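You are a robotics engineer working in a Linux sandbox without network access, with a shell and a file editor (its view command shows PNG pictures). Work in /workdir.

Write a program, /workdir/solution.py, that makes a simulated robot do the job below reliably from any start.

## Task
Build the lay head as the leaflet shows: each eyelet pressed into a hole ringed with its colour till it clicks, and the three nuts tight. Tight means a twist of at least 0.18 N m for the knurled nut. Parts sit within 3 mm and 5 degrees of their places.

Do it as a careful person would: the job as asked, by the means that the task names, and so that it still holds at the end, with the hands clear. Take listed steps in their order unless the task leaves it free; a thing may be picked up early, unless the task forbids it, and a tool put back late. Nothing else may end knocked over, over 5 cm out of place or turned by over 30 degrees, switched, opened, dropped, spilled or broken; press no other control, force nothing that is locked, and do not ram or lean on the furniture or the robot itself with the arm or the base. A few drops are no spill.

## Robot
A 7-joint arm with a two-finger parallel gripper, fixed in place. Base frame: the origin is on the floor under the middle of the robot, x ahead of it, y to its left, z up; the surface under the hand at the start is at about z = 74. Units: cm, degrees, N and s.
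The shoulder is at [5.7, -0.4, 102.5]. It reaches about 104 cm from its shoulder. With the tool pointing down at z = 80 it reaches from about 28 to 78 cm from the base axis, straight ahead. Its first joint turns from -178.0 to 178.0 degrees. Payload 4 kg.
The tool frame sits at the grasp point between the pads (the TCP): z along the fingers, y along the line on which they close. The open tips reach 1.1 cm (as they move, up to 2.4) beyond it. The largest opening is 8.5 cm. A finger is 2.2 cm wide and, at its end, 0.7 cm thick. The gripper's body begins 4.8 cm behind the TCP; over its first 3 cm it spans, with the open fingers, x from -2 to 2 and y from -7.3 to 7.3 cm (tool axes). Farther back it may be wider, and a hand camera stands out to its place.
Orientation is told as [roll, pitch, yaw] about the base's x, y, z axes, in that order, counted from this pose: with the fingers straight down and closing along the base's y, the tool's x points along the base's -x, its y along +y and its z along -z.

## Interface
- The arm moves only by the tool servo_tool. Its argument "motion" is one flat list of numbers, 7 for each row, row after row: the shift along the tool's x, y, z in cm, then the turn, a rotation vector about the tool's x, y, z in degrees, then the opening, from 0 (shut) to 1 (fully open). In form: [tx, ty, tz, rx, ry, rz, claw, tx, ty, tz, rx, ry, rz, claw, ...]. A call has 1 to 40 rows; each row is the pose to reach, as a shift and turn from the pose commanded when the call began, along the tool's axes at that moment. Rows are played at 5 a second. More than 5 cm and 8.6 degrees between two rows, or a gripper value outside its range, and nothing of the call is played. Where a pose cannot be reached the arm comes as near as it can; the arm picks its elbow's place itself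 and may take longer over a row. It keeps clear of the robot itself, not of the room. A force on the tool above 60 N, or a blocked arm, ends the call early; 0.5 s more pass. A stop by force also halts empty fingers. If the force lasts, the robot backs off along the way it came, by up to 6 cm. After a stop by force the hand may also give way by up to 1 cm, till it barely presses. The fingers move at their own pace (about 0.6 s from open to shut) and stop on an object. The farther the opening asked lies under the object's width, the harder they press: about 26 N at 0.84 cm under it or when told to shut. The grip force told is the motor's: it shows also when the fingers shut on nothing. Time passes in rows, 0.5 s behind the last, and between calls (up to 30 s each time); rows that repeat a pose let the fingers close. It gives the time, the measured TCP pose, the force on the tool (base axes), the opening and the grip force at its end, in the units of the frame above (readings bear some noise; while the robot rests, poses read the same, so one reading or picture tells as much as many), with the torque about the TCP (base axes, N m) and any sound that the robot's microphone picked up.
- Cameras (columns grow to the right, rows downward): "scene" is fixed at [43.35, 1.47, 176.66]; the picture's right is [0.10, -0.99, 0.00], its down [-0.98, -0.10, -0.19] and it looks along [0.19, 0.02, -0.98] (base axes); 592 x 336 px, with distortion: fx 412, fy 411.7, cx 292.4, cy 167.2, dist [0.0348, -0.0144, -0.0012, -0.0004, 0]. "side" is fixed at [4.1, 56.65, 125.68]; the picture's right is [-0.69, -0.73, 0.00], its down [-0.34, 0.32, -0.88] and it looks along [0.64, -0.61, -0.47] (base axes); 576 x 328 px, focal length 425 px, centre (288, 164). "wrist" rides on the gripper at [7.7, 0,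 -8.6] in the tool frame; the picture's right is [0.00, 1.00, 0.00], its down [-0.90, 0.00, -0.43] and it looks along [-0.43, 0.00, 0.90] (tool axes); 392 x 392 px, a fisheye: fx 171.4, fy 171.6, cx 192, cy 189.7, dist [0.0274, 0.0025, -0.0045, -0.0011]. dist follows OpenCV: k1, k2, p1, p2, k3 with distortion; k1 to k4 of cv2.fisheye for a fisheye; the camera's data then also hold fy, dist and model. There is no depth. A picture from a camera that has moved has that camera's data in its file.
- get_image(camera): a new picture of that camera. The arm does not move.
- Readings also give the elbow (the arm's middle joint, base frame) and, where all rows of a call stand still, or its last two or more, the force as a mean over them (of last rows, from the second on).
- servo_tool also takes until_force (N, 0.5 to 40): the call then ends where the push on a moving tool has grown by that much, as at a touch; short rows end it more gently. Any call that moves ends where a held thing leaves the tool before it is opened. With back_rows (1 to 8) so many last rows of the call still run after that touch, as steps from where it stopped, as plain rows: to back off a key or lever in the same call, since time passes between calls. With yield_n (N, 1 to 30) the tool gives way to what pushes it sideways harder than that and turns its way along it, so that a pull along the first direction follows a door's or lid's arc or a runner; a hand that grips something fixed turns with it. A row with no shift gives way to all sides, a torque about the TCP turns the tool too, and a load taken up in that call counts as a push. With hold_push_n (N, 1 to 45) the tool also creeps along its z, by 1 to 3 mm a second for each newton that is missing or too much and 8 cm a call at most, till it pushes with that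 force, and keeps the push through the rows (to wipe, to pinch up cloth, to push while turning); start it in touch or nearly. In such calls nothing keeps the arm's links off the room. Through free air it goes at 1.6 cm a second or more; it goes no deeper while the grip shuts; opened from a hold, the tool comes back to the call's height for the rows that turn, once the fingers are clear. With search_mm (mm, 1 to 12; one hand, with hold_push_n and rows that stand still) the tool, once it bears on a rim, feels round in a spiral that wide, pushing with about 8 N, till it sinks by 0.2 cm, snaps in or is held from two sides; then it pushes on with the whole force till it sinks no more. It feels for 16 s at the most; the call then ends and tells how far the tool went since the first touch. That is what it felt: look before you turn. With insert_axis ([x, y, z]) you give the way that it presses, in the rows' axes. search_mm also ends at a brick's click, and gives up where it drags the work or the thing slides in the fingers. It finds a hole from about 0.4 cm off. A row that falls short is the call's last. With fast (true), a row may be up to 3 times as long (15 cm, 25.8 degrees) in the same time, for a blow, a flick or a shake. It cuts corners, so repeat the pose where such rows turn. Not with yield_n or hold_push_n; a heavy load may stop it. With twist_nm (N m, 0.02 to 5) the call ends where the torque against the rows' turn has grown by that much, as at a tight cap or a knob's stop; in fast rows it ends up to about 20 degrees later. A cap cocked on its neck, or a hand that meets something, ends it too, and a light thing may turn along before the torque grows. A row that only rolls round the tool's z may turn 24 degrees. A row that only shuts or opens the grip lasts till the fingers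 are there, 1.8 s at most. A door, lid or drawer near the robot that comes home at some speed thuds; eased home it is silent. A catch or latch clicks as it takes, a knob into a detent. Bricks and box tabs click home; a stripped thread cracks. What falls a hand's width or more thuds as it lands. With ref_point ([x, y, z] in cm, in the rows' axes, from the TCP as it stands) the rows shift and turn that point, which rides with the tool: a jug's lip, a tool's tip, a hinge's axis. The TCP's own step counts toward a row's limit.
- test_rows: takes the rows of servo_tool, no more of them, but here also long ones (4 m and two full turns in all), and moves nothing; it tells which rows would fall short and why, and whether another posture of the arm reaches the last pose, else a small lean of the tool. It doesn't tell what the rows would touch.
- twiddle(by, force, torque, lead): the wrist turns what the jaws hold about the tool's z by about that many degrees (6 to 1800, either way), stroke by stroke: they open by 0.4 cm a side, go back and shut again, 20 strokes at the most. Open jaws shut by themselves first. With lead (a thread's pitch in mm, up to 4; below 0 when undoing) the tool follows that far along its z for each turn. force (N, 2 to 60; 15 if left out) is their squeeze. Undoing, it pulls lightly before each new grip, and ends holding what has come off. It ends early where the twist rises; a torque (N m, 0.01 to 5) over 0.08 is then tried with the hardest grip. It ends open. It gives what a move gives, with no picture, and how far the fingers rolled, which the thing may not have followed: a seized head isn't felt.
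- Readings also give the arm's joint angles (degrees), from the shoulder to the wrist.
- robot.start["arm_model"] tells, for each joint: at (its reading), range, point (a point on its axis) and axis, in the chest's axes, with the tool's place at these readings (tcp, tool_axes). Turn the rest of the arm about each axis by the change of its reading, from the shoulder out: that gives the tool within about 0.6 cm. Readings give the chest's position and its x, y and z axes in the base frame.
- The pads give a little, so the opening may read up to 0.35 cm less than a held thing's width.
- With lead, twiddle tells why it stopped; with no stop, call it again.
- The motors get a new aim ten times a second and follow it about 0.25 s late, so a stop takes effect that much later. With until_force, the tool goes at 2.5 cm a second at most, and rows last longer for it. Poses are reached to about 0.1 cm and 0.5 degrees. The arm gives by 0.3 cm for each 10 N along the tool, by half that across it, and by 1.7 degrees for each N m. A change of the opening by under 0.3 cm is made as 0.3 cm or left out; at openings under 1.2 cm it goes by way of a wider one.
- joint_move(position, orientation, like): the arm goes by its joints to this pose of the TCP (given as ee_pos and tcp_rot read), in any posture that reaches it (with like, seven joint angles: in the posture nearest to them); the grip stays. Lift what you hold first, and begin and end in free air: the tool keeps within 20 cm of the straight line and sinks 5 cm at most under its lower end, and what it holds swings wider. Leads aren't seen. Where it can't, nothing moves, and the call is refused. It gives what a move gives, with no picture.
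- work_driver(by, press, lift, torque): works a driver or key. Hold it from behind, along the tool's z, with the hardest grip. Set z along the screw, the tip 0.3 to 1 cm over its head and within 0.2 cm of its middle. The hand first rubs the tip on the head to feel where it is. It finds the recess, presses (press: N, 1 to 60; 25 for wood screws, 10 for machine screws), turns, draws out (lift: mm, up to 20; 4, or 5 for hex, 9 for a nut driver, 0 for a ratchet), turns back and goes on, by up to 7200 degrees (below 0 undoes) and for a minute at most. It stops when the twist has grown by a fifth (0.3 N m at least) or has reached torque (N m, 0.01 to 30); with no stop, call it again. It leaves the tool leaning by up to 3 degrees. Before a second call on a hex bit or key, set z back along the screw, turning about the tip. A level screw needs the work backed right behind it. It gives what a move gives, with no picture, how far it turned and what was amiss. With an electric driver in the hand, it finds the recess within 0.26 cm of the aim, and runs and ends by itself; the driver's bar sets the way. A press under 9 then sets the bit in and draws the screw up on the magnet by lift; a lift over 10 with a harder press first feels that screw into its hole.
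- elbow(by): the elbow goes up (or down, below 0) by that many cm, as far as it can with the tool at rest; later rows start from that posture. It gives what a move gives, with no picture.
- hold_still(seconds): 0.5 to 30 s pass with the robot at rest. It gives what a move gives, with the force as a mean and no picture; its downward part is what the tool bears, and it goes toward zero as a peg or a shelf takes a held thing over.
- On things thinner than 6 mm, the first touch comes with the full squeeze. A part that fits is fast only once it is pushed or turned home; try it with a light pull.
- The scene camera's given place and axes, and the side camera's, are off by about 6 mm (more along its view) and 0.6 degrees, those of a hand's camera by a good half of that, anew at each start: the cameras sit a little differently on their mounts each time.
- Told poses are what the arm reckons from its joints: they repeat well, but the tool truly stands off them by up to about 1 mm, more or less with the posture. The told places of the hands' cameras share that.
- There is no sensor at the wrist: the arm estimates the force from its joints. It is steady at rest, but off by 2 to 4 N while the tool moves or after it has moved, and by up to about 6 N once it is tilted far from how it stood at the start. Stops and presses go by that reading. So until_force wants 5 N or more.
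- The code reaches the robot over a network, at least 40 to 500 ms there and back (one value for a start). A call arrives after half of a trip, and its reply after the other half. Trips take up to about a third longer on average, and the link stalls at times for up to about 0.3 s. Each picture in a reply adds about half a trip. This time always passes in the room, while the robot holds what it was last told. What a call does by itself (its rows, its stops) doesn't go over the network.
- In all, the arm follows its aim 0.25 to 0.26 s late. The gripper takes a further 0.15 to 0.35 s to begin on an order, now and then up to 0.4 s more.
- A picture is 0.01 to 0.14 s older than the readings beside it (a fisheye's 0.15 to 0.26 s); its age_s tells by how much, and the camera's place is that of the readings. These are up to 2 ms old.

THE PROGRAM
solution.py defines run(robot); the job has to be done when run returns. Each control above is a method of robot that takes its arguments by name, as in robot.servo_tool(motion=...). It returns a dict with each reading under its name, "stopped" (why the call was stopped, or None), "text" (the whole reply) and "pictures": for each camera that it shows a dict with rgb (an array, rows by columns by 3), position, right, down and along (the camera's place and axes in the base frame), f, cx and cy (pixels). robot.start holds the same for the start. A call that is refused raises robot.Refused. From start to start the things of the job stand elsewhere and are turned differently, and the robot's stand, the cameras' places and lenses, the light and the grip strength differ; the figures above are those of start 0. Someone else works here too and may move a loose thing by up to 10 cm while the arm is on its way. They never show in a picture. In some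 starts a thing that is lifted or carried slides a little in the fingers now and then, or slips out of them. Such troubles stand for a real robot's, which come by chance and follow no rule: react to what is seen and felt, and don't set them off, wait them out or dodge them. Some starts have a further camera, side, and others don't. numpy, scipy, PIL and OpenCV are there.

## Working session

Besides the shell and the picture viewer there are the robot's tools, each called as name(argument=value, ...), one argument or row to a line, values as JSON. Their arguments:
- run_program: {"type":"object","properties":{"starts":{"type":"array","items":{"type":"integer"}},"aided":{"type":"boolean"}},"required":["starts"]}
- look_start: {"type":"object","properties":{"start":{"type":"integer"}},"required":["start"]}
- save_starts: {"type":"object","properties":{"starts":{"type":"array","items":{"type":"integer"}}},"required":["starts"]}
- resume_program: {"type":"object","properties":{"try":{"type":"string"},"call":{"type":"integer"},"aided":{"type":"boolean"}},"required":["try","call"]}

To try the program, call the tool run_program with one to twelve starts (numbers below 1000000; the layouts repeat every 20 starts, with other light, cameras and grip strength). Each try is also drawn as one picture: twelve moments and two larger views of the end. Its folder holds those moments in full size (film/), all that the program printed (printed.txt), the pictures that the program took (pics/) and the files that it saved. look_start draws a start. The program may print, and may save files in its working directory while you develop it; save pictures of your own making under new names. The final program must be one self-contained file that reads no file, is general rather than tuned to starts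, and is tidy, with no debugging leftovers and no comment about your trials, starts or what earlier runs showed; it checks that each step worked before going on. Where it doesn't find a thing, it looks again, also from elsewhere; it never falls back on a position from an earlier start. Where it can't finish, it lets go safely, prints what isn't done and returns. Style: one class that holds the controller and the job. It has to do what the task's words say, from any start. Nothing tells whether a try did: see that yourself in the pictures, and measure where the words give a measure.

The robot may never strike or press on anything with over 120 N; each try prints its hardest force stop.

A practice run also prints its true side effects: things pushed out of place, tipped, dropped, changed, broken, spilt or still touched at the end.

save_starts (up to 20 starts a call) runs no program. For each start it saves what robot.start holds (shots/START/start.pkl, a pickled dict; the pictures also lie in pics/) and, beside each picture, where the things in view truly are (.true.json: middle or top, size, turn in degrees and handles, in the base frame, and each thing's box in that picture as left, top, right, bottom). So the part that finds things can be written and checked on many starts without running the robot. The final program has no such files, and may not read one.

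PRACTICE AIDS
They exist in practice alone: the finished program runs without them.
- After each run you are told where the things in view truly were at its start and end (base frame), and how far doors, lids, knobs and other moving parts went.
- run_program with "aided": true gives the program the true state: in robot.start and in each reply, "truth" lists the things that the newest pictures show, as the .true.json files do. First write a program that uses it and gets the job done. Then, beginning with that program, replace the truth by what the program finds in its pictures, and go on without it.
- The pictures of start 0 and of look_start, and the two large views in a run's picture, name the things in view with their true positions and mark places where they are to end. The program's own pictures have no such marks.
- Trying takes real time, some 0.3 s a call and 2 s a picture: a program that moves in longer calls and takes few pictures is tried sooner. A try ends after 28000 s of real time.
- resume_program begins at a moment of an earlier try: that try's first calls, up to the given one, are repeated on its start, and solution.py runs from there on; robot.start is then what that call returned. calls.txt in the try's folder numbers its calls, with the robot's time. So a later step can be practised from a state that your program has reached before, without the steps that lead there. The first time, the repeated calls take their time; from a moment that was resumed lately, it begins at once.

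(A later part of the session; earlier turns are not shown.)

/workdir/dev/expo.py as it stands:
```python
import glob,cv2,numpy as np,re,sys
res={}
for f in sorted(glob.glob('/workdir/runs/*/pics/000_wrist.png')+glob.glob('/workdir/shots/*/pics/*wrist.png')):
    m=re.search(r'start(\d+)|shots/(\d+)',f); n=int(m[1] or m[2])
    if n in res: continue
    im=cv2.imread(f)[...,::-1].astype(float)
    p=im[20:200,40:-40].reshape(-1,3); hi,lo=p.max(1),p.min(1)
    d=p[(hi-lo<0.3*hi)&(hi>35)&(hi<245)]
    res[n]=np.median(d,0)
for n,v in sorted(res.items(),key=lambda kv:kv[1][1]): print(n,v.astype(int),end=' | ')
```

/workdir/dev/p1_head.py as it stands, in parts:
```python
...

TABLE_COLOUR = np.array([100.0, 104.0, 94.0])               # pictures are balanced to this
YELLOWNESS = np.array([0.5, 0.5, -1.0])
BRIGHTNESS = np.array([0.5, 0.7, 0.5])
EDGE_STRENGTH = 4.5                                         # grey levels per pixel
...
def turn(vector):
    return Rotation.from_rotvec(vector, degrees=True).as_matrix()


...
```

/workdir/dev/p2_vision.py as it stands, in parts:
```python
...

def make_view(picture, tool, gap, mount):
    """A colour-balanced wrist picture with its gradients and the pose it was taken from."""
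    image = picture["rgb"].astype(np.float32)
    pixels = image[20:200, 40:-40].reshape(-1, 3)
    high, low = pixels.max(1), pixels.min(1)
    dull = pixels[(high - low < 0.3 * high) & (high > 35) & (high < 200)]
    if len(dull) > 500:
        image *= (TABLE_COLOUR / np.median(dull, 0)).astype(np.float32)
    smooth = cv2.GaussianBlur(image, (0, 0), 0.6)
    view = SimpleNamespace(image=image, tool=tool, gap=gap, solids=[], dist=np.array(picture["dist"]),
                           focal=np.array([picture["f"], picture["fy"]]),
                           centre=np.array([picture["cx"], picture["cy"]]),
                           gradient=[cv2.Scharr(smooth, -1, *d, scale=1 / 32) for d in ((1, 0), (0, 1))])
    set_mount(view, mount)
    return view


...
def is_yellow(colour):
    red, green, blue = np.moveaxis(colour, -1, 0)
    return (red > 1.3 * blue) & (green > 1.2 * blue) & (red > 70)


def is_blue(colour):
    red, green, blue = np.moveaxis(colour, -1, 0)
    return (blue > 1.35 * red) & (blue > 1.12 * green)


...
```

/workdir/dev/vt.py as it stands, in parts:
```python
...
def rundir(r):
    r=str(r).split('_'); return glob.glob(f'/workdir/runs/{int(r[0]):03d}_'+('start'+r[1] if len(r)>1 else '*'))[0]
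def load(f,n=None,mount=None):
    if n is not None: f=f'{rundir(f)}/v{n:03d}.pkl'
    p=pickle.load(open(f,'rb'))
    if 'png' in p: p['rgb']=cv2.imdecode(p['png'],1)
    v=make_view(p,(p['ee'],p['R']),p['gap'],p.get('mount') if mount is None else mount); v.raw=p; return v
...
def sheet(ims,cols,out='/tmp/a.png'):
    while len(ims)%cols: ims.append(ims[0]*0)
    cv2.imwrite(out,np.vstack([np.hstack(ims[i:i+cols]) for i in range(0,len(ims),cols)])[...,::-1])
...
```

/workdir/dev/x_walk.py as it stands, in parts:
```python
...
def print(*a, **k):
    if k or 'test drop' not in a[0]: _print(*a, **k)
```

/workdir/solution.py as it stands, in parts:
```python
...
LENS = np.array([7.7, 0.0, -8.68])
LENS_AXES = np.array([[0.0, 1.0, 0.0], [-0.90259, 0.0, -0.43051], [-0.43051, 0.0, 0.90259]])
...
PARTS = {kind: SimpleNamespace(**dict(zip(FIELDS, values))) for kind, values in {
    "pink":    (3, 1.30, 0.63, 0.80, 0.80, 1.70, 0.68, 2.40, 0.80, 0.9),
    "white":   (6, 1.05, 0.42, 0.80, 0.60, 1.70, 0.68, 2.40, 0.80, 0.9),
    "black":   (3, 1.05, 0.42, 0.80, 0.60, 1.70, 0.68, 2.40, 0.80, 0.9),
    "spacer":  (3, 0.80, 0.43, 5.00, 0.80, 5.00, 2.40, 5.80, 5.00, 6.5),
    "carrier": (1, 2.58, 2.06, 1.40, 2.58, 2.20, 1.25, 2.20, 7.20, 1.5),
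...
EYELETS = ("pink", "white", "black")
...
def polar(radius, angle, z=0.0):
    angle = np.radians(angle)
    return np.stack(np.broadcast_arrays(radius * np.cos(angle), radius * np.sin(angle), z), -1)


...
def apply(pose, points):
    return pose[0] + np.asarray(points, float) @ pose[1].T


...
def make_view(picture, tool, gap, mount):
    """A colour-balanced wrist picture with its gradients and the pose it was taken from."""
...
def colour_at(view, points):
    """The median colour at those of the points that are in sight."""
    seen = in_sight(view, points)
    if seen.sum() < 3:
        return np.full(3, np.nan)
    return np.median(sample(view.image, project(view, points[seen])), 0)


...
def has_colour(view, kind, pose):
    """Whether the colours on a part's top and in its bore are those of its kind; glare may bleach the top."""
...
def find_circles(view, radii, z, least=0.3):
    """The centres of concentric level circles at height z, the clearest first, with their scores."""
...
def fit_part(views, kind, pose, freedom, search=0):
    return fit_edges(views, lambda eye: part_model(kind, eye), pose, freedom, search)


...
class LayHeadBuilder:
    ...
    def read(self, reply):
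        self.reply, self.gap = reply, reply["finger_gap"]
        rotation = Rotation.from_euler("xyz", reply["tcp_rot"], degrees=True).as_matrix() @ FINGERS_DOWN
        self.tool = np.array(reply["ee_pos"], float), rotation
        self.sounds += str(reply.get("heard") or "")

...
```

```bash
cd /workdir; python3 dev/expo.py; echo; cat dev/vt.py; ls runs | tr '\n' ' '; ls runs/029_start110 runs/028_start103 | head -20
```

```text
53 [87 87 74] | 5 [86 90 85] | 404 [93 96 85] | 416 [93 96 89] | 13 [ 99 101  95] | 406 [ 94 102  95] | 56 [105 104  97] | 0 [109 108  97] | 15 [108 108  93] | 3 [110 109  98] | 402 [ 92 111 108] | 400 [109 113 106] | 417 [104 113 105] | 203 [109 114 102] | 12 [112 115 103] | 209 [108 116 105] | 1 [116 116 103] | 19 [110 116 105] | 410 [118 116 104] | 403 [120 117 101] | 412 [111 119 111] | 205 [114 120 112] | 401 [115 120 109] | 418 [118 120 110] | 16 [113 121 116] | 17 [118 121 105] | 414 [119 121 110] | 415 [119 122 105] | 14 [118 123 118] | 411 [119 123 114] | 6 [119 123 120] | 7 [116 123 112] | 206 [123 124 113] | 4 [125 125 110] | 409 [110 126 123] | 413 [121 128 120] | 11 [130 129 123] | 2 [119 129 123] | 405 [131 130 112] | 10 [130 132 119] | 408 [135 132 116] | 419 [126 133 119] | 201 [129 134 119] | 48 [133 135 120] | 207 [132 135 120] | 8 [125 135 131] | 202 [129 136 129] | 204 [129 137 132] | 208 [133 137 126] | 51 [146 147 135] | 9 [148 151 140] | 407 [143 152 141] | 18 [143 153 145] | 200 [188 190 178] | 
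exec(open('/workdir/dev/p1_head.py').read()+open('/workdir/dev/p2_vision.py').read())
import pickle,time,glob,json,sys
np.set_printoptions(suppress=True,precision=2,linewidth=200)
def rundir(r):
    r=str(r).split('_'); return glob.glob(f'/workdir/runs/{int(r[0]):03d}_'+('start'+r[1] if len(r)>1 else '*'))[0]
def load(f,n=None,mount=None):
    if n is not None: f=f'{rundir(f)}/v{n:03d}.pkl'
    p=pickle.load(open(f,'rb'))
    if 'png' in p: p['rgb']=cv2.imdecode(p['png'],1)
    v=make_view(p,(p['ee'],p['R']),p['gap'],p.get('mount') if mount is None else mount); v.raw=p; return v
def draw(view,items,centre=None,half=100,sc=3,label=''):
    c=np.array([195,195.]) if centre is None else np.round(project(view,centre))
    im=cv2.getRectSubPix(np.clip(view.image,0,255).astype(np.uint8),(2*half+1,2*half+1),(float(c[0]),float(c[1])))
    im=cv2.resize(im,None,fx=sc,fy=sc,interpolation=cv2.INTER_CUBIC)
    for model,pose in items:
        e,px,n=visible_edges(view,model,pose)
        if not len(e): continue
        o,f=match_edges(view,e,px,n,1.0)
        for q,ok in zip((px-c+half+0.5)*sc-0.5,f): cv2.circle(im,tuple(np.round(q).astype(int)),0 if sc<4 else 1,(0,255,0) if ok else (255,0,0),-1)
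    cv2.putText(im,label,(3,12),0,0.4,(255,255,255),1); return im
def sheet(ims,cols,out='/tmp/a.png'):
    while len(ims)%cols: ims.append(ims[0]*0)
    cv2.imwrite(out,np.vstack([np.hstack(ims[i:i+cols]) for i in range(0,len(ims),cols)])[...,::-1])
pm=lambda k:(lambda eye:part_model(k,eye))
studs=[(*polar(*s)[:2],0,6.5,0.6) for s in STUDS]
if __name__=='__main__':
    # vt.py run cols n n n
    sheet([draw(load(sys.argv[1],int(n)),[],half=195,sc=1,label=n) for n in sys.argv[3:]],int(sys.argv[2]))
002_start0 003_start0 004_start0 005_start0 006_start0 007_start9 008_start1 008_start17 008_start2 008_start3 008_start4 008_start5 008_start6 008_start7 009_start0 010_start0 011_start2 012_start2 013_start1 013_start3 013_start4 013_start5 013_start6 013_start7 014_start10 014_start11 014_start12 014_start13 014_start14 014_start15 014_start16 014_start18 014_start19 014_start2 014_start8 014_start9 015_start11 015_start13 015_start17 015_start18 015_start21 015_start23 015_start24 015_start25 015_start26 015_start27 015_start28 015_start9 016_start9 017_start13 018_start0 018_start11 019_start0 020_start0 020_start11 021_start0 021_start11 022_start16 022_start3 023_start16 023_start3 024_start3 025_start16 025_start8 026_start16 026_start8 027_start16 027_start8 028_start100 028_start101 028_start102 028_start103 028_start104 028_start105 028_start106 028_start107 028_start117 028_start118 029_start108 029_start109 029_start110 029_start111 029_start112 029_start113 029_start114 029_start115 029_start116 029_start119 030_start108 031_start22 031_start28 031_start31 031_start35 032_start28 032_start31 032_start35 033_start22 033_start29 033_start33 033_start36 034_start48 034_start51 034_start53 034_start56 035_start200 035_start201 035_start202 035_start203 035_start204 035_start205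 035_start206 035_start207 035_start208 035_start209 runs/028_start103:
calls.txt
film.png
printed.txt
short.log
solution.py
v000.pkl
v001.pkl
v002.pkl
v003.pkl
v004.pkl
v005.pkl
v006.pkl
v007.pkl
v008.pkl
v009.pkl
v010.pkl
v011.pkl
v012.pkl
v013.pkl
```

```bash
cd /workdir; grep -h "^END\|END mount" runs/028*/short.log runs/034*/short.log | sed 's/.*cpu/cpu/' | tr '\n' ' '; echo; ls -la --time-style=full-iso runs/028_start10[0-3]/printed.txt runs/028_start10[0-3]/solution.py runs/034*/printed.txt runs/034*/solution.py | cut -c30-; cat > dev/lp.py <<'E'
exec(open('/workdir/dev/vt.py').read().split("if __name__")[0]); exec(open('/workdir/dev/p2b_stray.py').read())
def loadp(f,gap=8.5,mount=np.zeros(6),gain=1.0):
    p=json.load(open(f[:-4]+'.json')); p['rgb']=np.clip(cv2.imread(f)[...,::-1]*gain,0,255).astype(np.uint8)
    A=np.array([p['right'],p['down'],p['along']]); R=Rotation.from_matrix(A.T@LENS_AXES).as_matrix()
    ee=np.array(p['position'])-R@LENS
    v=make_view(p,(ee,R),gap,mount); v.raw=p; return v
def pics(r): return sorted(glob.glob(rundir(r)+'/pics/*_wrist.png'))
E
cat > dev/t20.py <<'E'
exec(open('/workdir/dev/lp.py').read())
for r in sys.argv[1:]:
    F=pics(r)
    for f in F[9:14]:
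        v=loadp(f); print(r,f[-13:],np.median(v.raw['rgb'][20:200,40:-40].reshape(-1,3),0),'max',v.image.max((0,1)))
        for kind in PARTS:
            part=PARTS[kind]
            for top,sc in find_circles(v,(part.radius,part.bore),74+part.stored)[:30]:
                fit=fit_part([v],kind,(top,np.eye(3)),(1,1,0.05,0,0,0),search=2)
                if kind in EYELETS and fit.quality>0.75 and top[1]>20 and kind!='black':
                    t,b=(colour_at(v,apply((top,np.eye(3)),polar(rad,np.arange(0,360,15)))) for rad in ((part.radius+part.bore)/2,0.55*part.bore))
                    print('   ',kind,top[:2].round(1),f'{fit.quality:.2f}',t.round(),b.round(),[k for k in EYELETS if has_colour(v,k,(top,np.eye(3)))])
E
python3 dev/t20.py 35_200
```

```text
cpu 129.647918301 cpu 37.149643849 cpu 111.943184904 cpu 56.529447637 cpu 37.321994396 cpu 74.675031767 cpu 34.4170347 cpu 94.131417142 cpu 88.984775403 cpu 41.532801675 cpu 1176.896914941 cpu 2689.063272821 cpu 732.719397463 cpu 543.651244946 
3 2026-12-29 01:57:50.685530654 +0000 runs/028_start100/printed.txt
4 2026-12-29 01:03:52.262363610 +0000 runs/028_start100/solution.py
3 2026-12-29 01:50:27.981635384 +0000 runs/028_start101/printed.txt
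4 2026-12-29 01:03:54.761204095 +0000 runs/028_start101/solution.py
3 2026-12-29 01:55:15.001537646 +0000 runs/028_start102/printed.txt
4 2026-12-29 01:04:07.840991841 +0000 runs/028_start102/solution.py
3 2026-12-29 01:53:22.969542677 +0000 runs/028_start103/printed.txt
4 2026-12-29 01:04:06.732680777 +0000 runs/028_start103/solution.py
5 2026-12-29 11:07:41.621001228 +0000 runs/034_start48/printed.txt
9 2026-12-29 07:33:40.841650322 +0000 runs/034_start48/solution.py
7 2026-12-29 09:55:09.134170629 +0000 runs/034_start51/printed.txt
9 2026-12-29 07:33:39.801227169 +0000 runs/034_start51/solution.py
2 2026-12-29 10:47:30.159361775 +0000 runs/034_start53/printed.txt
9 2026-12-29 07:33:42.625134385 +0000 runs/034_start53/solution.py
1 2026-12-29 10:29:38.104264660 +0000 runs/034_start56/printed.txt
9 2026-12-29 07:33:41.886890229 +0000 runs/034_start56/solution.py
35_200 039_wrist.png [201. 206. 195.] max [135.64 138.85 133.17]
35_200 043_wrist.png [206. 210. 197.] max [142.46 147.33 139.36]
35_200 046_wrist.png [198. 201. 178.] max [137.84 141.82 137.76]
    pink [58.4 23. ] 0.97 [138. 141. 138.] [108.  71.  73.] ['pink']
    white [69.2 22.9] 0.97 [123. 126. 129.] [40. 36. 34.] ['black']
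    white [58.4 22.7] 0.97 [138. 140. 137.] [98. 55. 58.] ['pink']
    white [63.9 22.9] 0.86 [137. 142. 138.] [135. 138. 131.] []
    white [63.7 27.3] 0.96 [37. 37. 49.] [107. 105. 103.] []
35_200 050_wrist.png [199. 207. 182.] max [137.1  141.82 137.76]
    pink [58.4 23.4] 0.91 [137. 141. 138.] [80. 42. 48.] ['pink']
    pink [58.4 33.8] 0.98 [137. 141. 138.] [96. 56. 59.] ['pink']
    pink [63.8 38.9] 0.97 [137. 141. 138.] [100.  67.  69.] ['pink']
    pink [69.1 38.6] 0.90 [ 91. 102. 119.] [81. 78. 74.] ['black']
    white [69.2 23.3] 1.00 [126. 127. 127.] [25. 21. 21.] ['black']
    white [58.4 28.6] 0.99 [137. 141. 137.] [102. 100.  92.] []
    white [63.7 28.6] 0.95 [128. 128. 126.] [27. 24. 22.] ['black']
    white [63.8 23.4] 0.96 [137. 142. 138.] [112. 113. 106.] []
    white [69.3 38.9] 0.99 [124. 126. 128.] [40. 37. 34.] ['black']
    white [63.8 33.8] 0.92 [137. 142. 138.] [125. 125. 116.] []
    white [58.3 33.6] 0.95 [137. 141. 137.] [92. 47. 51.] ['pink']
    white [58.5 39. ] 0.86 [136. 142. 138.] [128. 131. 124.] []
    white [63.6 38.8] 0.94 [137. 141. 138.] [92. 59. 61.] ['pink']
    white [69.3 28.6] 0.90 [136. 142. 138.] [137. 141. 135.] []
35_200 054_wrist.png [213. 219. 206.] max [139.34 144.92 139.36]
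    pink [58.2 23.8] 0.93 [139. 145. 139.] [119.  74.  77.] ['pink']
    pink [58.2 34.3] 0.94 [139. 145. 139.] [112.  66.  70.] ['pink']
    pink [63.7 39.4] 0.99 [139. 145. 139.] [108.  69.  71.] ['pink']
    pink [68.7 23.8] 0.76 [ 91. 102. 117.] [70. 67. 63.] ['black']
    white [63.6 29. ] 1.00 [130. 130. 128.] [27. 24. 22.] ['black']
    white [69.  23.7] 0.86 [118. 118. 114.] [36. 33. 31.] ['black']
    white [68.4 39. ] 0.75 [44. 55. 74.] [103. 102.  98.] []
    white [58.2 29. ] 0.97 [139. 145. 139.] [132. 133. 123.] []
    white [69.1 28.9] 0.88 [139. 145. 139.] [136. 140. 131.] []
    white [63.8 34.3] 0.83 [139. 145. 139.] [139. 144. 138.] []
    white [69.2 34.2] 0.75 [139. 145. 139.] [139. 145. 138.] []
    white [58.3 39.6] 0.82 [139. 145. 139.] [139. 145. 136.] []
    white [68.3 29. ] 0.88 [139. 145. 139.] [139. 145. 139.] []
    white [68.4 34. ] 0.75 [139. 145. 139.] [139. 145. 139.] []
```

```bash
cd /workdir; cat > dev/t21.py <<'E'
exec(open('/workdir/dev/lp.py').read())
F=pics('35_200'); G=pics('35_203')
ims=[]
for f,g in zip(F[11:14],G[11:14]):
    a,b=cv2.imread(f)[...,::-1],cv2.imread(g)[...,::-1]; ims+=[a,b]
    for im in (a,b):
        print([im[y-3:y+3,x-3:x+3].mean((0,1)).round().tolist() for x,y in ((190,330),(130,330),(190,30))],end=' ')
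        p=im.reshape(-1,3).astype(float); print('blue',np.median(p[is_blue(p)&(p[:,0]>40)],0),'yellow',np.median(p[is_yellow(p)],0))
sheet([cv2.resize(i,None,fx=1.4,fy=1.4,interpolation=cv2.INTER_CUBIC) for i in ims[0::2]+ims[1::2]],3)
E
python3 dev/t21.py
```

```text
[[65.0, 61.0, 61.0], [72.0, 69.0, 69.0], [166.0, 164.0, 150.0]] blue [130. 171. 243.] yellow [255. 254. 163.]
[[38.0, 36.0, 34.0], [42.0, 41.0, 38.0], [109.0, 113.0, 100.0]] blue [ 90. 119. 165.] yellow [254. 222.  82.]
[[62.0, 57.0, 55.0], [76.0, 70.0, 68.0], [191.0, 195.0, 183.0]] blue [175. 210. 254.] yellow [255. 254. 157.]
[[39.0, 36.0, 33.0], [44.0, 41.0, 36.0], [109.0, 114.0, 101.0]] blue [ 98. 128. 178.] yellow [253. 220.  80.]
[[63.0, 62.0, 64.0], [78.0, 74.0, 73.0], [217.0, 221.0, 207.0]] blue [144. 193. 242.] yellow [255. 254. 153.]
[[32.0, 31.0, 30.0], [37.0, 35.0, 31.0], [101.0, 105.0, 94.0]] blue [ 90. 126. 173.] yellow [233. 200.  73.]
```

View /tmp/a.png

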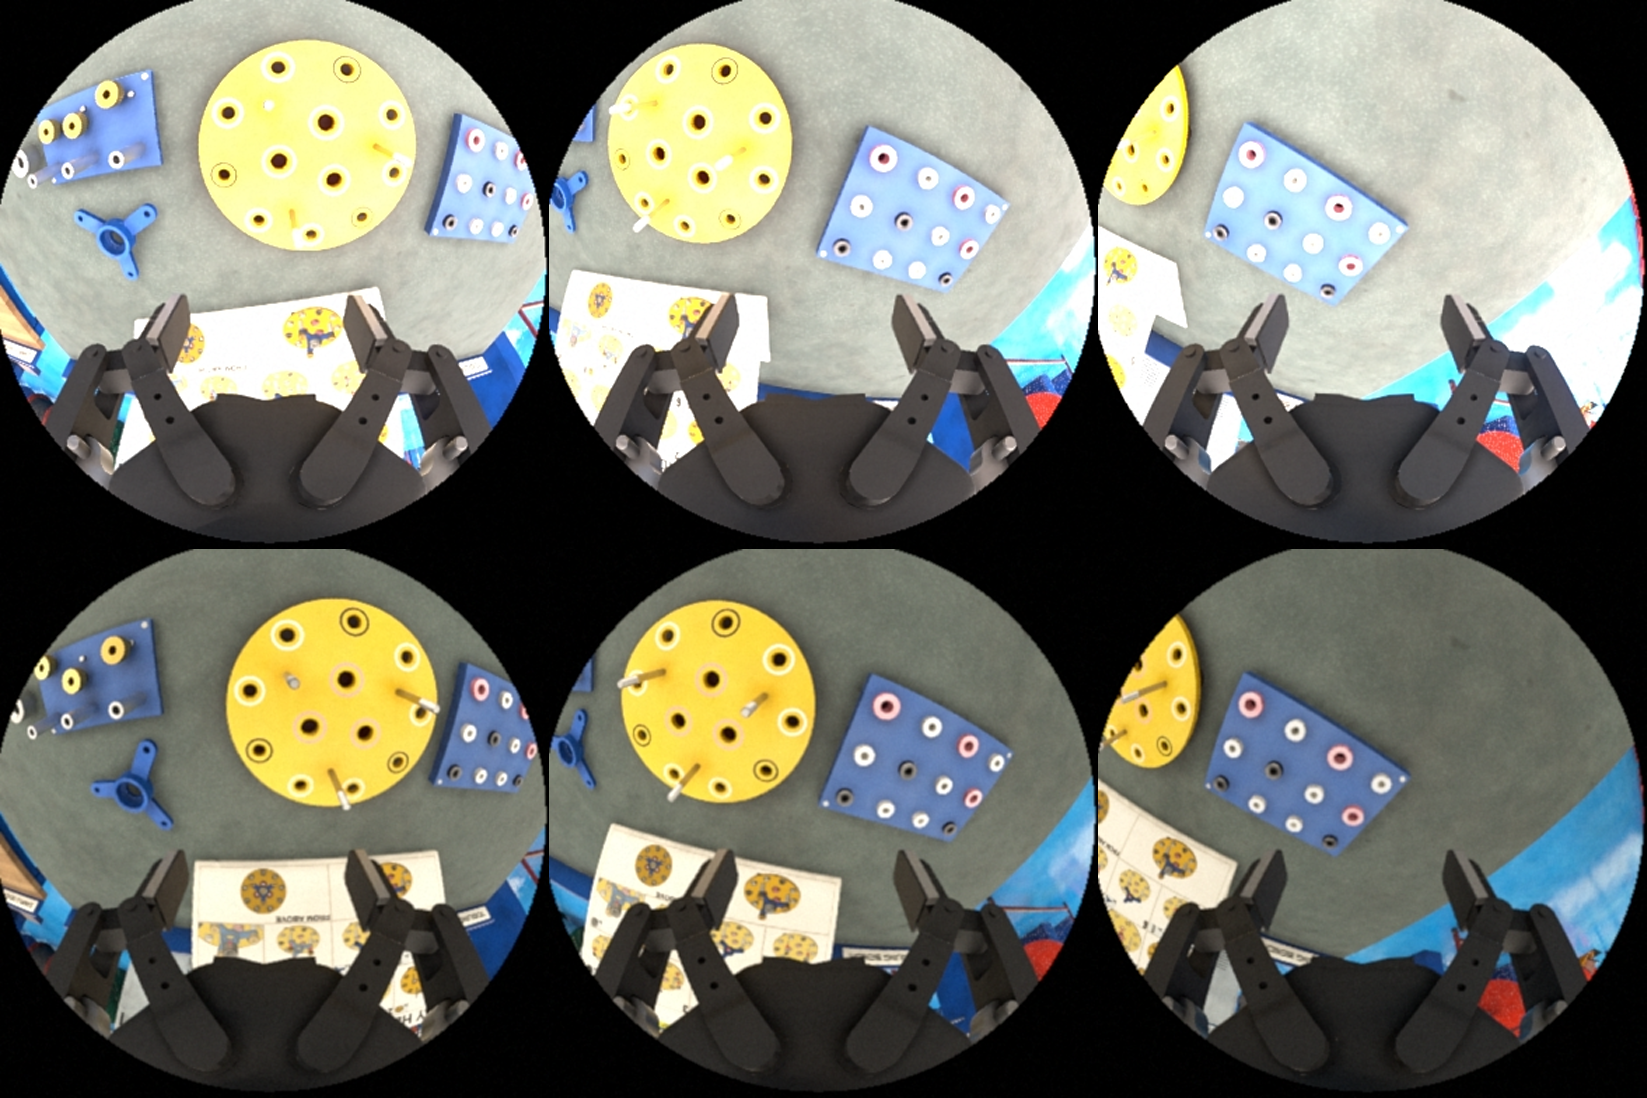

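```bash
cd /workdir; grep -n "PIC\|> notice\|> close_in\|> line_up\|> spot" runs/028_start103/short.log | sed -n 1,40p | cut -c1-120; cat > dev/t22.py <<'E'
exec(open('/workdir/dev/lp.py').read())
import re
def regain(r,n,T):
    p=pickle.load(open(f'{rundir(r)}/v{n:03d}.pkl','rb')); rgb=cv2.imdecode(p['png'],1).astype(float)
    if T:
        g=T/level(r); rgb=rgb*g
        if g<1: rgb=rgb+np.random.default_rng(0).normal(0,1.5,rgb.shape)
    p['rgb']=np.clip(rgb,0,255).round().astype(np.uint8)
    v=make_view(p,(p['ee'],p['R']),p['gap'],p['mount']); v.raw=p; return v
_lv={}
def level(r):
    if r not in _lv:
        p=cv2.imdecode(pickle.load(open(f'{rundir(r)}/v000.pkl','rb'))['png'],1)[20:200,40:-40].reshape(-1,3).astype(float); hi,lo=p.max(1),p.min(1)
        _lv[r]=np.median(p[(hi-lo<0.3*hi)&(hi>35)&(hi<245)][:,1])
    return _lv[r]
def hovers(r):
    last=None; out=[]
    for l in open(rundir(r)+'/short.log'):
        m=re.search(r'PIC v(\d+)',l)
        if m: last=int(m[1])
        m=re.match(r'\s*> close_in \{kind=(\w+),pose=P\(\[(.*?)\],\[(.*?)\]',l)
        if m: out.append((last,m[1],(np.array(m[2].split(),float),turn(np.array(m[3].split(),float)))))
    return out
if __name__=='__main__':
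  D={}
  for r in ['28_%d'%n for n in (100,101,102,103,104,105,106,107,117,118)]:
    print(r,level(r),end='; ')
    for n,kind,pose in hovers(r):
        for T in (0,160,190,215):
            v=regain(r,n,T); part=PARTS[kind]
            t,b=(colour_at(v,apply(pose,polar(rad,np.arange(0,360,15)))) for rad in ((part.radius+part.bore)/2,0.55*part.bore))
            D.setdefault((kind,T),[]).append([*t,*b,has_colour(v,kind,pose)])
  print()
  for k,a in sorted(D.items()):
    a=np.array(a); print(k,len(a),'ok %.2f'%a[:,6].mean(),'top',np.percentile(a[:,1],[0,10,50,90,100]).round(),'bore',np.percentile(a[:,4],[0,10,50,90,100]).round(),'R/B',np.percentile(a[:,0]/a[:,2],[0,50,100]),'boreR-G',np.percentile(a[:,3]-a[:,4],[0,50,100]).round())
E
time python3 dev/t22.py
```

```text
8:    #4 PIC v000
15:    #7 PIC v001
28:    #14 PIC v002
31:    #17 PIC v003
34:    #20 PIC v004
37:    #23 PIC v005
40:    #26 PIC v006
43:    #29 PIC v007
58:   #32 PIC v008
59:   > notice view 
62:   #35 PIC v009
63:   > notice view 
66:   #38 PIC v010
67:   > notice view 
70:   #41 PIC v011
71:   > notice view 
74:   #44 PIC v012
75:   > notice view 
79:     > spot pink P([1.7  2.94 0.8 ],[0. 0. 0.]) 
86:      #47 PIC v013
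87:      > notice view 
89:     > close_in fit(P([58.34 24.01 76.38],[0. 0. 0.]),q=1.00,n=0) view P([1.7  2.94 0.8 ],[0. 0. 0.]) 
94:      #51 PIC v014
101:    > line_up P([1.7  2.94 0.8 ],[0. 0. 0.]) 
104:     #58 PIC v015
110:     #62 PIC v016
144:     > spot pink P([-3.4  0.   0.8],[0. 0. 0.]) 
151:      #78 PIC v017
152:      > notice view 
154:     > close_in fit(P([58.34 34.81 76.38],[0. 0. 0.]),q=0.94,n=0) view P([-3.4  0.   0.8],[0. 0. 0.]) 
159:      #82 PIC v018
166:    > line_up P([-3.4  0.   0.8],[0. 0. 0.]) 
169:     #89 PIC v019
175:     #93 PIC v020
195:     > spot pink P([ 1.7  -2.94  0.8 ],[0. 0. 0.]) 
202:      #103 PIC v021
203:      > notice view 
205:     > close_in fit(P([63.94 40.28 76.38],[0. 0. 0.]),q=0.89,n=0) view P([ 1.7  -2.94  0.8 ],[0. 0. 0.]) 
210:      #107 PIC v022
217:    > line_up P([ 1.7  -2.94  0.8 ],[0. 0. 0.]) 
28_100 105.0; 28_101 109.0; 28_102 129.0; 28_103 104.0; 28_104 126.0; 28_105 120.0; 28_106 134.0; 28_107 136.0; 28_117 106.0; 28_118 102.0; 
('carrier', 0) 5 ok 1.00 top [107. 108. 111. 114. 115.] bore [48. 48. 51. 52. 53.] R/B [0.4  0.45 0.46] boreR-G [-15. -11. -10.]
('carrier', 160) 5 ok 1.00 top [109. 110. 110. 113. 115.] bore [49. 49. 51. 52. 53.] R/B [0.45 0.5  0.54] boreR-G [-15. -11. -10.]
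('carrier', 190) 5 ok 0.80 top [111. 111. 114. 128. 131.] bore [50. 51. 52. 58. 60.] R/B [0.53 0.59 0.64] boreR-G [-15. -13. -10.]
('carrier', 215) 5 ok 0.20 top [114. 123. 147. 154. 158.] bore [53. 57. 65. 71. 75.] R/B [0.6  0.68 0.72] boreR-G [-18. -16. -13.]
('die', 0) 1 ok 1.00 top [197. 197. 197. 197. 197.] bore [42. 42. 42. 42. 42.] R/B [1.12 1.12 1.12] boreR-G [1. 1. 1.]
('die', 160) 1 ok 1.00 top [160. 160. 160. 160. 160.] bore [42. 42. 42. 42. 42.] R/B [1.08 1.08 1.08] boreR-G [2. 2. 2.]
('die', 190) 1 ok 1.00 top [138. 138. 138. 138. 138.] bore [43. 43. 43. 43. 43.] R/B [1.08 1.08 1.08] boreR-G [1. 1. 1.]
('die', 215) 1 ok 1.00 top [168. 168. 168. 168. 168.] bore [59. 59. 59. 59. 59.] R/B [1.06 1.06 1.06] boreR-G [2. 2. 2.]
('nut', 0) 3 ok 1.00 top [138. 150. 200. 201. 202.] bore [17. 17. 19. 20. 20.] R/B [1.99 2.11 2.78] boreR-G [16. 16. 19.]
('nut', 160) 3 ok 1.00 top [138. 142. 158. 168. 171.] bore [16. 17. 19. 20. 20.] R/B [1.51 1.63 2.56] boreR-G [16. 16. 20.]
('nut', 190) 3 ok 0.67 top [138. 139. 143. 144. 144.] bore [17. 17. 20. 21. 21.] R/B [1.25 1.38 2.14] boreR-G [16. 17. 20.]
('nut', 215) 3 ok 0.33 top [138. 139. 141. 150. 152.] bore [18. 19. 23. 24. 24.] R/B [1.11 1.22 1.9 ] boreR-G [19. 20. 21.]
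('spacer', 0) 2 ok 1.00 top [200. 200. 201. 203. 203.] bore [17. 17. 19. 20. 21.] R/B [1.07 1.07 1.07] boreR-G [-0.  1.  2.]
('spacer', 160) 2 ok 1.00 top [163. 163. 164. 165. 165.] bore [17. 18. 19. 20. 20.] R/B [1.07 1.07 1.07] boreR-G [-1.  1.  2.]
('spacer', 190) 2 ok 1.00 top [142. 142. 142. 142. 142.] bore [18. 18. 20. 21. 22.] R/B [1.07 1.07 1.07] boreR-G [-1.  0.  2.]
('spacer', 215) 2 ok 1.00 top [147. 147. 147. 147. 147.] bore [21. 21. 23. 25. 25.] R/B [1.07 1.08 1.1 ] boreR-G [-1.  1.  2.]
real	0m2.106s
user	0m1.662s
sys	0m0.149s
```

```bash
cd /workdir; python3 - <<'E'
p='dev/t22.py'; s=open(p).read()
s=s.replace("""        m=re.match(r'\\s*> close_in \\{kind=(\\w+),pose=P\\(\\[(.*?)\\],\\[(.*?)\\]',l)
        if m: out.append((last,m[1],(np.array(m[2].split(),float),turn(np.array(m[3].split(),float)))))""","""        m=re.match(r'\\s*> spot (\\w+)',l)
        if m: kind=m[1]
        m=re.match(r'\\s*> close_in fit\\(P\\(\\[(.*?)\\],\\[(.*?)\\]',l)
        if m: out.append((last,kind,(np.array(m[1].split(),float),turn(np.array(m[2].split(),float)))))""")
open(p,'w').write(s)
E
python3 dev/t22.py | cut -c1-200
python3 - <<'E'
p='/workdir/dev/p2_vision.py'; s=open(p).read()
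old=s[s.index('def make_view'):s.index('    view = SimpleNamespace(image=image')]
new='''def make_view(picture, tool, gap, mount):
    """A colour-balanced wrist picture with its gradients and the pose it was taken from."""
    image = picture["rgb"].astype(np.float32)
    pixels = image[20:200, 40:-40].reshape(-1, 3)
    high, low = pixels.max(1), pixels.min(1)
    dull = pixels[(high - low < 0.3 * high) & (high > 25) & (high < 245)]
    gain = TABLE_COLOUR / np.median(dull, 0) if len(dull) > 500 else np.ones(3)
    smooth = cv2.GaussianBlur((image * gain).astype(np.float32), (0, 0), 0.6)
    burnt_out = np.clip((image - 230) / 22, 0, 1)
    image = (image * gain + burnt_out * np.maximum(HIGHLIGHT - 255 * gain, 0)).astype(np.float32)
'''
s=s.replace(old,new); open(p,'w').write(s)
p='/workdir/dev/p1_head.py'; s=open(p).read()
s=s.replace('''# pictures are balanced to this
''','''# pictures are balanced to this
HIGHLIGHT = 205.0                                           # what a burnt-out pixel counts as, at least
'''); open(p,'w').write(s)
E
python3 dev/t22.py | cut -c1-200
```

```text
28_100 105.0; 28_101 109.0; 28_102 129.0; 28_103 104.0; 28_104 126.0; 28_105 120.0; 28_106 134.0; 28_107 136.0; 28_117 106.0; 28_118 102.0; 
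('black', 0) 30 ok 1.00 top [ 79.  98. 113. 130. 135.] bore [ 6.  6. 12. 17. 22.] R/B [1.02 1.07 1.11] boreR-G [-3.  0.  3.]
('black', 160) 30 ok 1.00 top [ 79.  98. 114. 130. 135.] bore [ 6.  6. 12. 17. 22.] R/B [1.02 1.07 1.11] boreR-G [-3.  0.  3.]
('black', 190) 30 ok 1.00 top [ 81.  98. 116. 130. 135.] bore [ 6.  6. 12. 18. 22.] R/B [1.03 1.08 1.11] boreR-G [-3.  1.  2.]
('black', 215) 30 ok 1.00 top [ 94. 104. 125. 147. 153.] bore [ 6.  7. 13. 21. 28.] R/B [0.97 1.07 1.11] boreR-G [-3.  0.  3.]
('carrier', 0) 10 ok 1.00 top [102. 107. 112. 114. 119.] bore [43. 46. 51. 53. 54.] R/B [0.39 0.44 0.46] boreR-G [-14. -10.  -5.]
('carrier', 160) 10 ok 1.00 top [104. 107. 112. 114. 119.] bore [44. 46. 51. 53. 54.] R/B [0.41 0.48 0.51] boreR-G [-13. -11.  -5.]
('carrier', 190) 10 ok 1.00 top [109. 111. 114. 129. 139.] bore [46. 47. 53. 57. 62.] R/B [0.49 0.57 0.6 ] boreR-G [-14. -11.  -6.]
('carrier', 215) 10 ok 0.20 top [114. 121. 135. 154. 163.] bore [46. 53. 63. 68. 74.] R/B [0.55 0.65 0.69] boreR-G [-16. -14.  -8.]
('die', 0) 10 ok 1.00 top [143. 167. 176. 190. 194.] bore [32. 34. 43. 51. 52.] R/B [1.09 1.1  1.12] boreR-G [0. 2. 4.]
('die', 160) 10 ok 1.00 top [145. 145. 155. 164. 164.] bore [32. 34. 43. 51. 53.] R/B [0.96 1.08 1.16] boreR-G [0. 2. 3.]
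('die', 190) 10 ok 1.00 top [138. 138. 140. 145. 149.] bore [33. 35. 45. 56. 64.] R/B [0.95 1.08 1.19] boreR-G [1. 2. 4.]
('die', 215) 10 ok 1.00 top [140. 142. 147. 151. 151.] bore [41. 41. 53. 66. 72.] R/B [0.97 1.08 1.16] boreR-G [0. 2. 5.]
('nut', 0) 31 ok 1.00 top [137. 157. 177. 195. 199.] bore [14. 16. 19. 32. 92.] R/B [1.58 2.26 2.82] boreR-G [10. 16. 20.]
('nut', 160) 31 ok 1.00 top [138. 147. 159. 177. 187.] bore [14. 16. 19. 33. 95.] R/B [1.36 1.69 2.58] boreR-G [10. 16. 20.]
('nut', 190) 31 ok 0.81 top [137. 137. 142. 151. 157.] bore [15. 17. 20. 33. 97.] R/B [1.15 1.43 2.18] boreR-G [10. 17. 20.]
('nut', 215) 31 ok 0.42 top [137. 138. 145. 154. 157.] bore [ 16.  18.  23.  36. 110.] R/B [1.04 1.26 1.92] boreR-G [12. 18. 24.]
('pink', 0) 30 ok 1.00 top [179. 188. 200. 215. 217.] bore [43. 49. 57. 65. 69.] R/B [1.07 1.16 1.31] boreR-G [44. 53. 57.]
('pink', 160) 30 ok 1.00 top [152. 162. 172. 193. 207.] bore [43. 49. 57. 65. 69.] R/B [0.94 1.06 1.17] boreR-G [45. 53. 57.]
('pink', 190) 30 ok 1.00 top [137. 141. 145. 163. 178.] bore [43. 50. 57. 66. 77.] R/B [0.94 1.06 1.17] boreR-G [47. 53. 58.]
('pink', 215) 30 ok 1.00 top [137. 138. 143. 152. 158.] bore [48. 53. 60. 74. 92.] R/B [0.93 1.05 1.16] boreR-G [48. 57. 71.]
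('spacer', 0) 30 ok 1.00 top [176. 183. 206. 224. 227.] bore [13. 15. 21. 35. 40.] R/B [1.01 1.06 1.12] boreR-G [-2.  2.  4.]
('spacer', 160) 30 ok 1.00 top [149. 155. 163. 182. 190.] bore [13. 16. 21. 35. 40.] R/B [0.94 1.06 1.18] boreR-G [-2.  2.  4.]
('spacer', 190) 30 ok 1.00 top [140. 140. 142. 151. 159.] bore [13. 16. 22. 36. 41.] R/B [0.95 1.06 1.18] boreR-G [-1.  2.  4.]
('spacer', 215) 30 ok 1.00 top [139. 140. 147. 151. 154.] bore [16. 17. 26. 43. 48.] R/B [0.94 1.07 1.19] boreR-G [-2.  2.  4.]
('white', 0) 60 ok 1.00 top [194. 212. 233. 258. 268.] bore [ 72.  88. 102. 122. 127.] R/B [0.94 1.06 1.15] boreR-G [ 3.  7. 10.]
('white', 160) 60 ok 0.80 top [141. 160. 176. 197. 235.] bore [ 72.  88. 102. 122. 131.] R/B [0.94 1.06 1.17] boreR-G [ 3.  7. 11.]
('white', 190) 60 ok 0.12 top [138. 141. 149. 166. 196.] bore [ 73.  88. 104. 126. 160.] R/B [0.94 1.06 1.17] boreR-G [-8.  7. 11.]
('white', 215) 60 ok 0.02 top [137. 139. 146. 154. 174.] bore [ 80.  96. 114. 148. 159.] R/B [0.92 1.05 1.17] boreR-G [-11.   6.  10.]
28_100 105.0; 28_101 109.0; 28_102 129.0; 28_103 104.0; 28_104 126.0; 28_105 120.0; 28_106 134.0; 28_107 136.0; 28_117 106.0; 28_118 102.0; 
('black', 0) 30 ok 1.00 top [ 79.  98. 113. 130. 134.] bore [ 6.  6. 12. 17. 22.] R/B [1.02 1.07 1.11] boreR-G [-3.  0.  3.]
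('black', 160) 30 ok 1.00 top [ 79.  98. 113. 130. 135.] bore [ 6.  6. 12. 17. 22.] R/B [1.02 1.07 1.11] boreR-G [-3.  0.  3.]
('black', 190) 30 ok 0.97 top [ 79.  98. 114. 131. 150.] bore [ 6.  6. 12. 17. 21.] R/B [1.03 1.07 1.24] boreR-G [-3.  0.  2.]
('black', 215) 30 ok 0.60 top [ 79.  98. 114. 203. 209.] bore [ 6.  6. 12. 17. 22.] R/B [1.   1.07 1.69] boreR-G [-3.  0.  3.]
('carrier', 0) 10 ok 1.00 top [102. 107. 111. 114. 119.] bore [43. 45. 51. 53. 54.] R/B [0.39 0.44 0.46] boreR-G [-14. -10.  -5.]
('carrier', 160) 10 ok 1.00 top [103. 107. 112. 114. 119.] bore [44. 46. 51. 53. 54.] R/B [0.31 0.38 0.45] boreR-G [-13. -11.  -5.]
('carrier', 190) 10 ok 1.00 top [103. 107. 112. 114. 120.] bore [44. 46. 51. 53. 53.] R/B [0.32 0.38 0.4 ] boreR-G [-13. -11.  -5.]
('carrier', 215) 10 ok 0.80 top [106. 108. 113. 203. 207.] bore [45. 46. 51. 54. 55.] R/B [0.33 0.38 0.41] boreR-G [-14. -11.  -6.]
('die', 0) 10 ok 1.00 top [143. 167. 178. 194. 195.] bore [32. 34. 43. 51. 52.] R/B [1.05 1.1  1.13] boreR-G [0. 2. 4.]
('die', 160) 10 ok 1.00 top [144. 199. 205. 205. 205.] bore [32. 34. 43. 51. 52.] R/B [0.98 1.   1.11] boreR-G [-0.  2.  3.]
('die', 190) 10 ok 1.00 top [170. 202. 205. 205. 205.] bore [32. 34. 43. 51. 52.] R/B [1.   1.   1.18] boreR-G [-0.  2.  3.]
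('die', 215) 10 ok 1.00 top [205. 205. 205. 205. 205.] bore [31. 34. 43. 50. 55.] R/B [1. 1. 1.] boreR-G [-0.  2.  3.]
('nut', 0) 31 ok 1.00 top [137. 157. 179. 196. 204.] bore [14. 16. 19. 32. 92.] R/B [1.56 2.26 2.82] boreR-G [10. 16. 20.]
('nut', 160) 31 ok 1.00 top [137. 179. 205. 205. 205.] bore [14. 16. 19. 32. 96.] R/B [1.64 2.12 3.3 ] boreR-G [10. 16. 20.]
('nut', 190) 31 ok 0.97 top [205. 205. 205. 205. 205.] bore [14. 16. 19. 33. 97.] R/B [1.27 2.13 3.3 ] boreR-G [10. 15. 20.]
('nut', 215) 31 ok 0.84 top [205. 205. 205. 205. 205.] bore [ 14.  16.  19.  33. 126.] R/B [1.   2.13 3.25] boreR-G [10. 15. 20.]
('pink', 0) 30 ok 1.00 top [179. 188. 200. 215. 217.] bore [43. 49. 57. 65. 69.] R/B [1.03 1.16 1.31] boreR-G [44. 53. 57.]
('pink', 160) 30 ok 1.00 top [196. 205. 205. 205. 207.] bore [43. 49. 57. 65. 69.] R/B [1.   1.   1.07] boreR-G [45. 52. 57.]
('pink', 190) 30 ok 1.00 top [205. 205. 205. 205. 205.] bore [43. 48. 57. 65. 69.] R/B [1. 1. 1.] boreR-G [ 40.  51. 132.]
('pink', 215) 30 ok 1.00 top [205. 205. 205. 205. 205.] bore [42. 49. 57. 65. 69.] R/B [1. 1. 1.] boreR-G [ 40.  52. 136.]
('spacer', 0) 30 ok 1.00 top [174. 185. 209. 224. 227.] bore [13. 15. 21. 35. 40.] R/B [0.92 1.03 1.12] boreR-G [-2.  2.  4.]
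('spacer', 160) 30 ok 1.00 top [206. 206. 207. 209. 210.] bore [13. 16. 21. 35. 40.] R/B [0.99 1.   1.02] boreR-G [-2.  2.  4.]
('spacer', 190) 30 ok 1.00 top [205. 205. 205. 206. 207.] bore [13. 15. 21. 35. 40.] R/B [0.99 1.   1.01] boreR-G [-2.  2.  4.]
('spacer', 215) 30 ok 1.00 top [205. 205. 205. 205. 206.] bore [13. 15. 21. 34. 39.] R/B [1.   1.   1.01] boreR-G [-1.  2.  4.]
('white', 0) 60 ok 1.00 top [201. 212. 233. 258. 268.] bore [ 72.  88. 101. 122. 127.] R/B [0.94 1.05 1.12] boreR-G [ 3.  7. 10.]
('white', 160) 60 ok 0.95 top [205. 205. 205. 205. 235.] bore [ 72.  86. 101. 119. 149.] R/B [1.   1.   1.05] boreR-G [ 3.  7. 56.]
('white', 190) 60 ok 0.87 top [205. 205. 205. 205. 205.] bore [ 71.  85.  99. 122. 205.] R/B [1. 1. 1.] boreR-G [-8.  7. 56.]
('white', 215) 60 ok 0.77 top [205. 205. 205. 205. 205.] bore [ 70.  83. 100. 193. 205.] R/B [1. 1. 1.] boreR-G [-9.  8. 59.]
```

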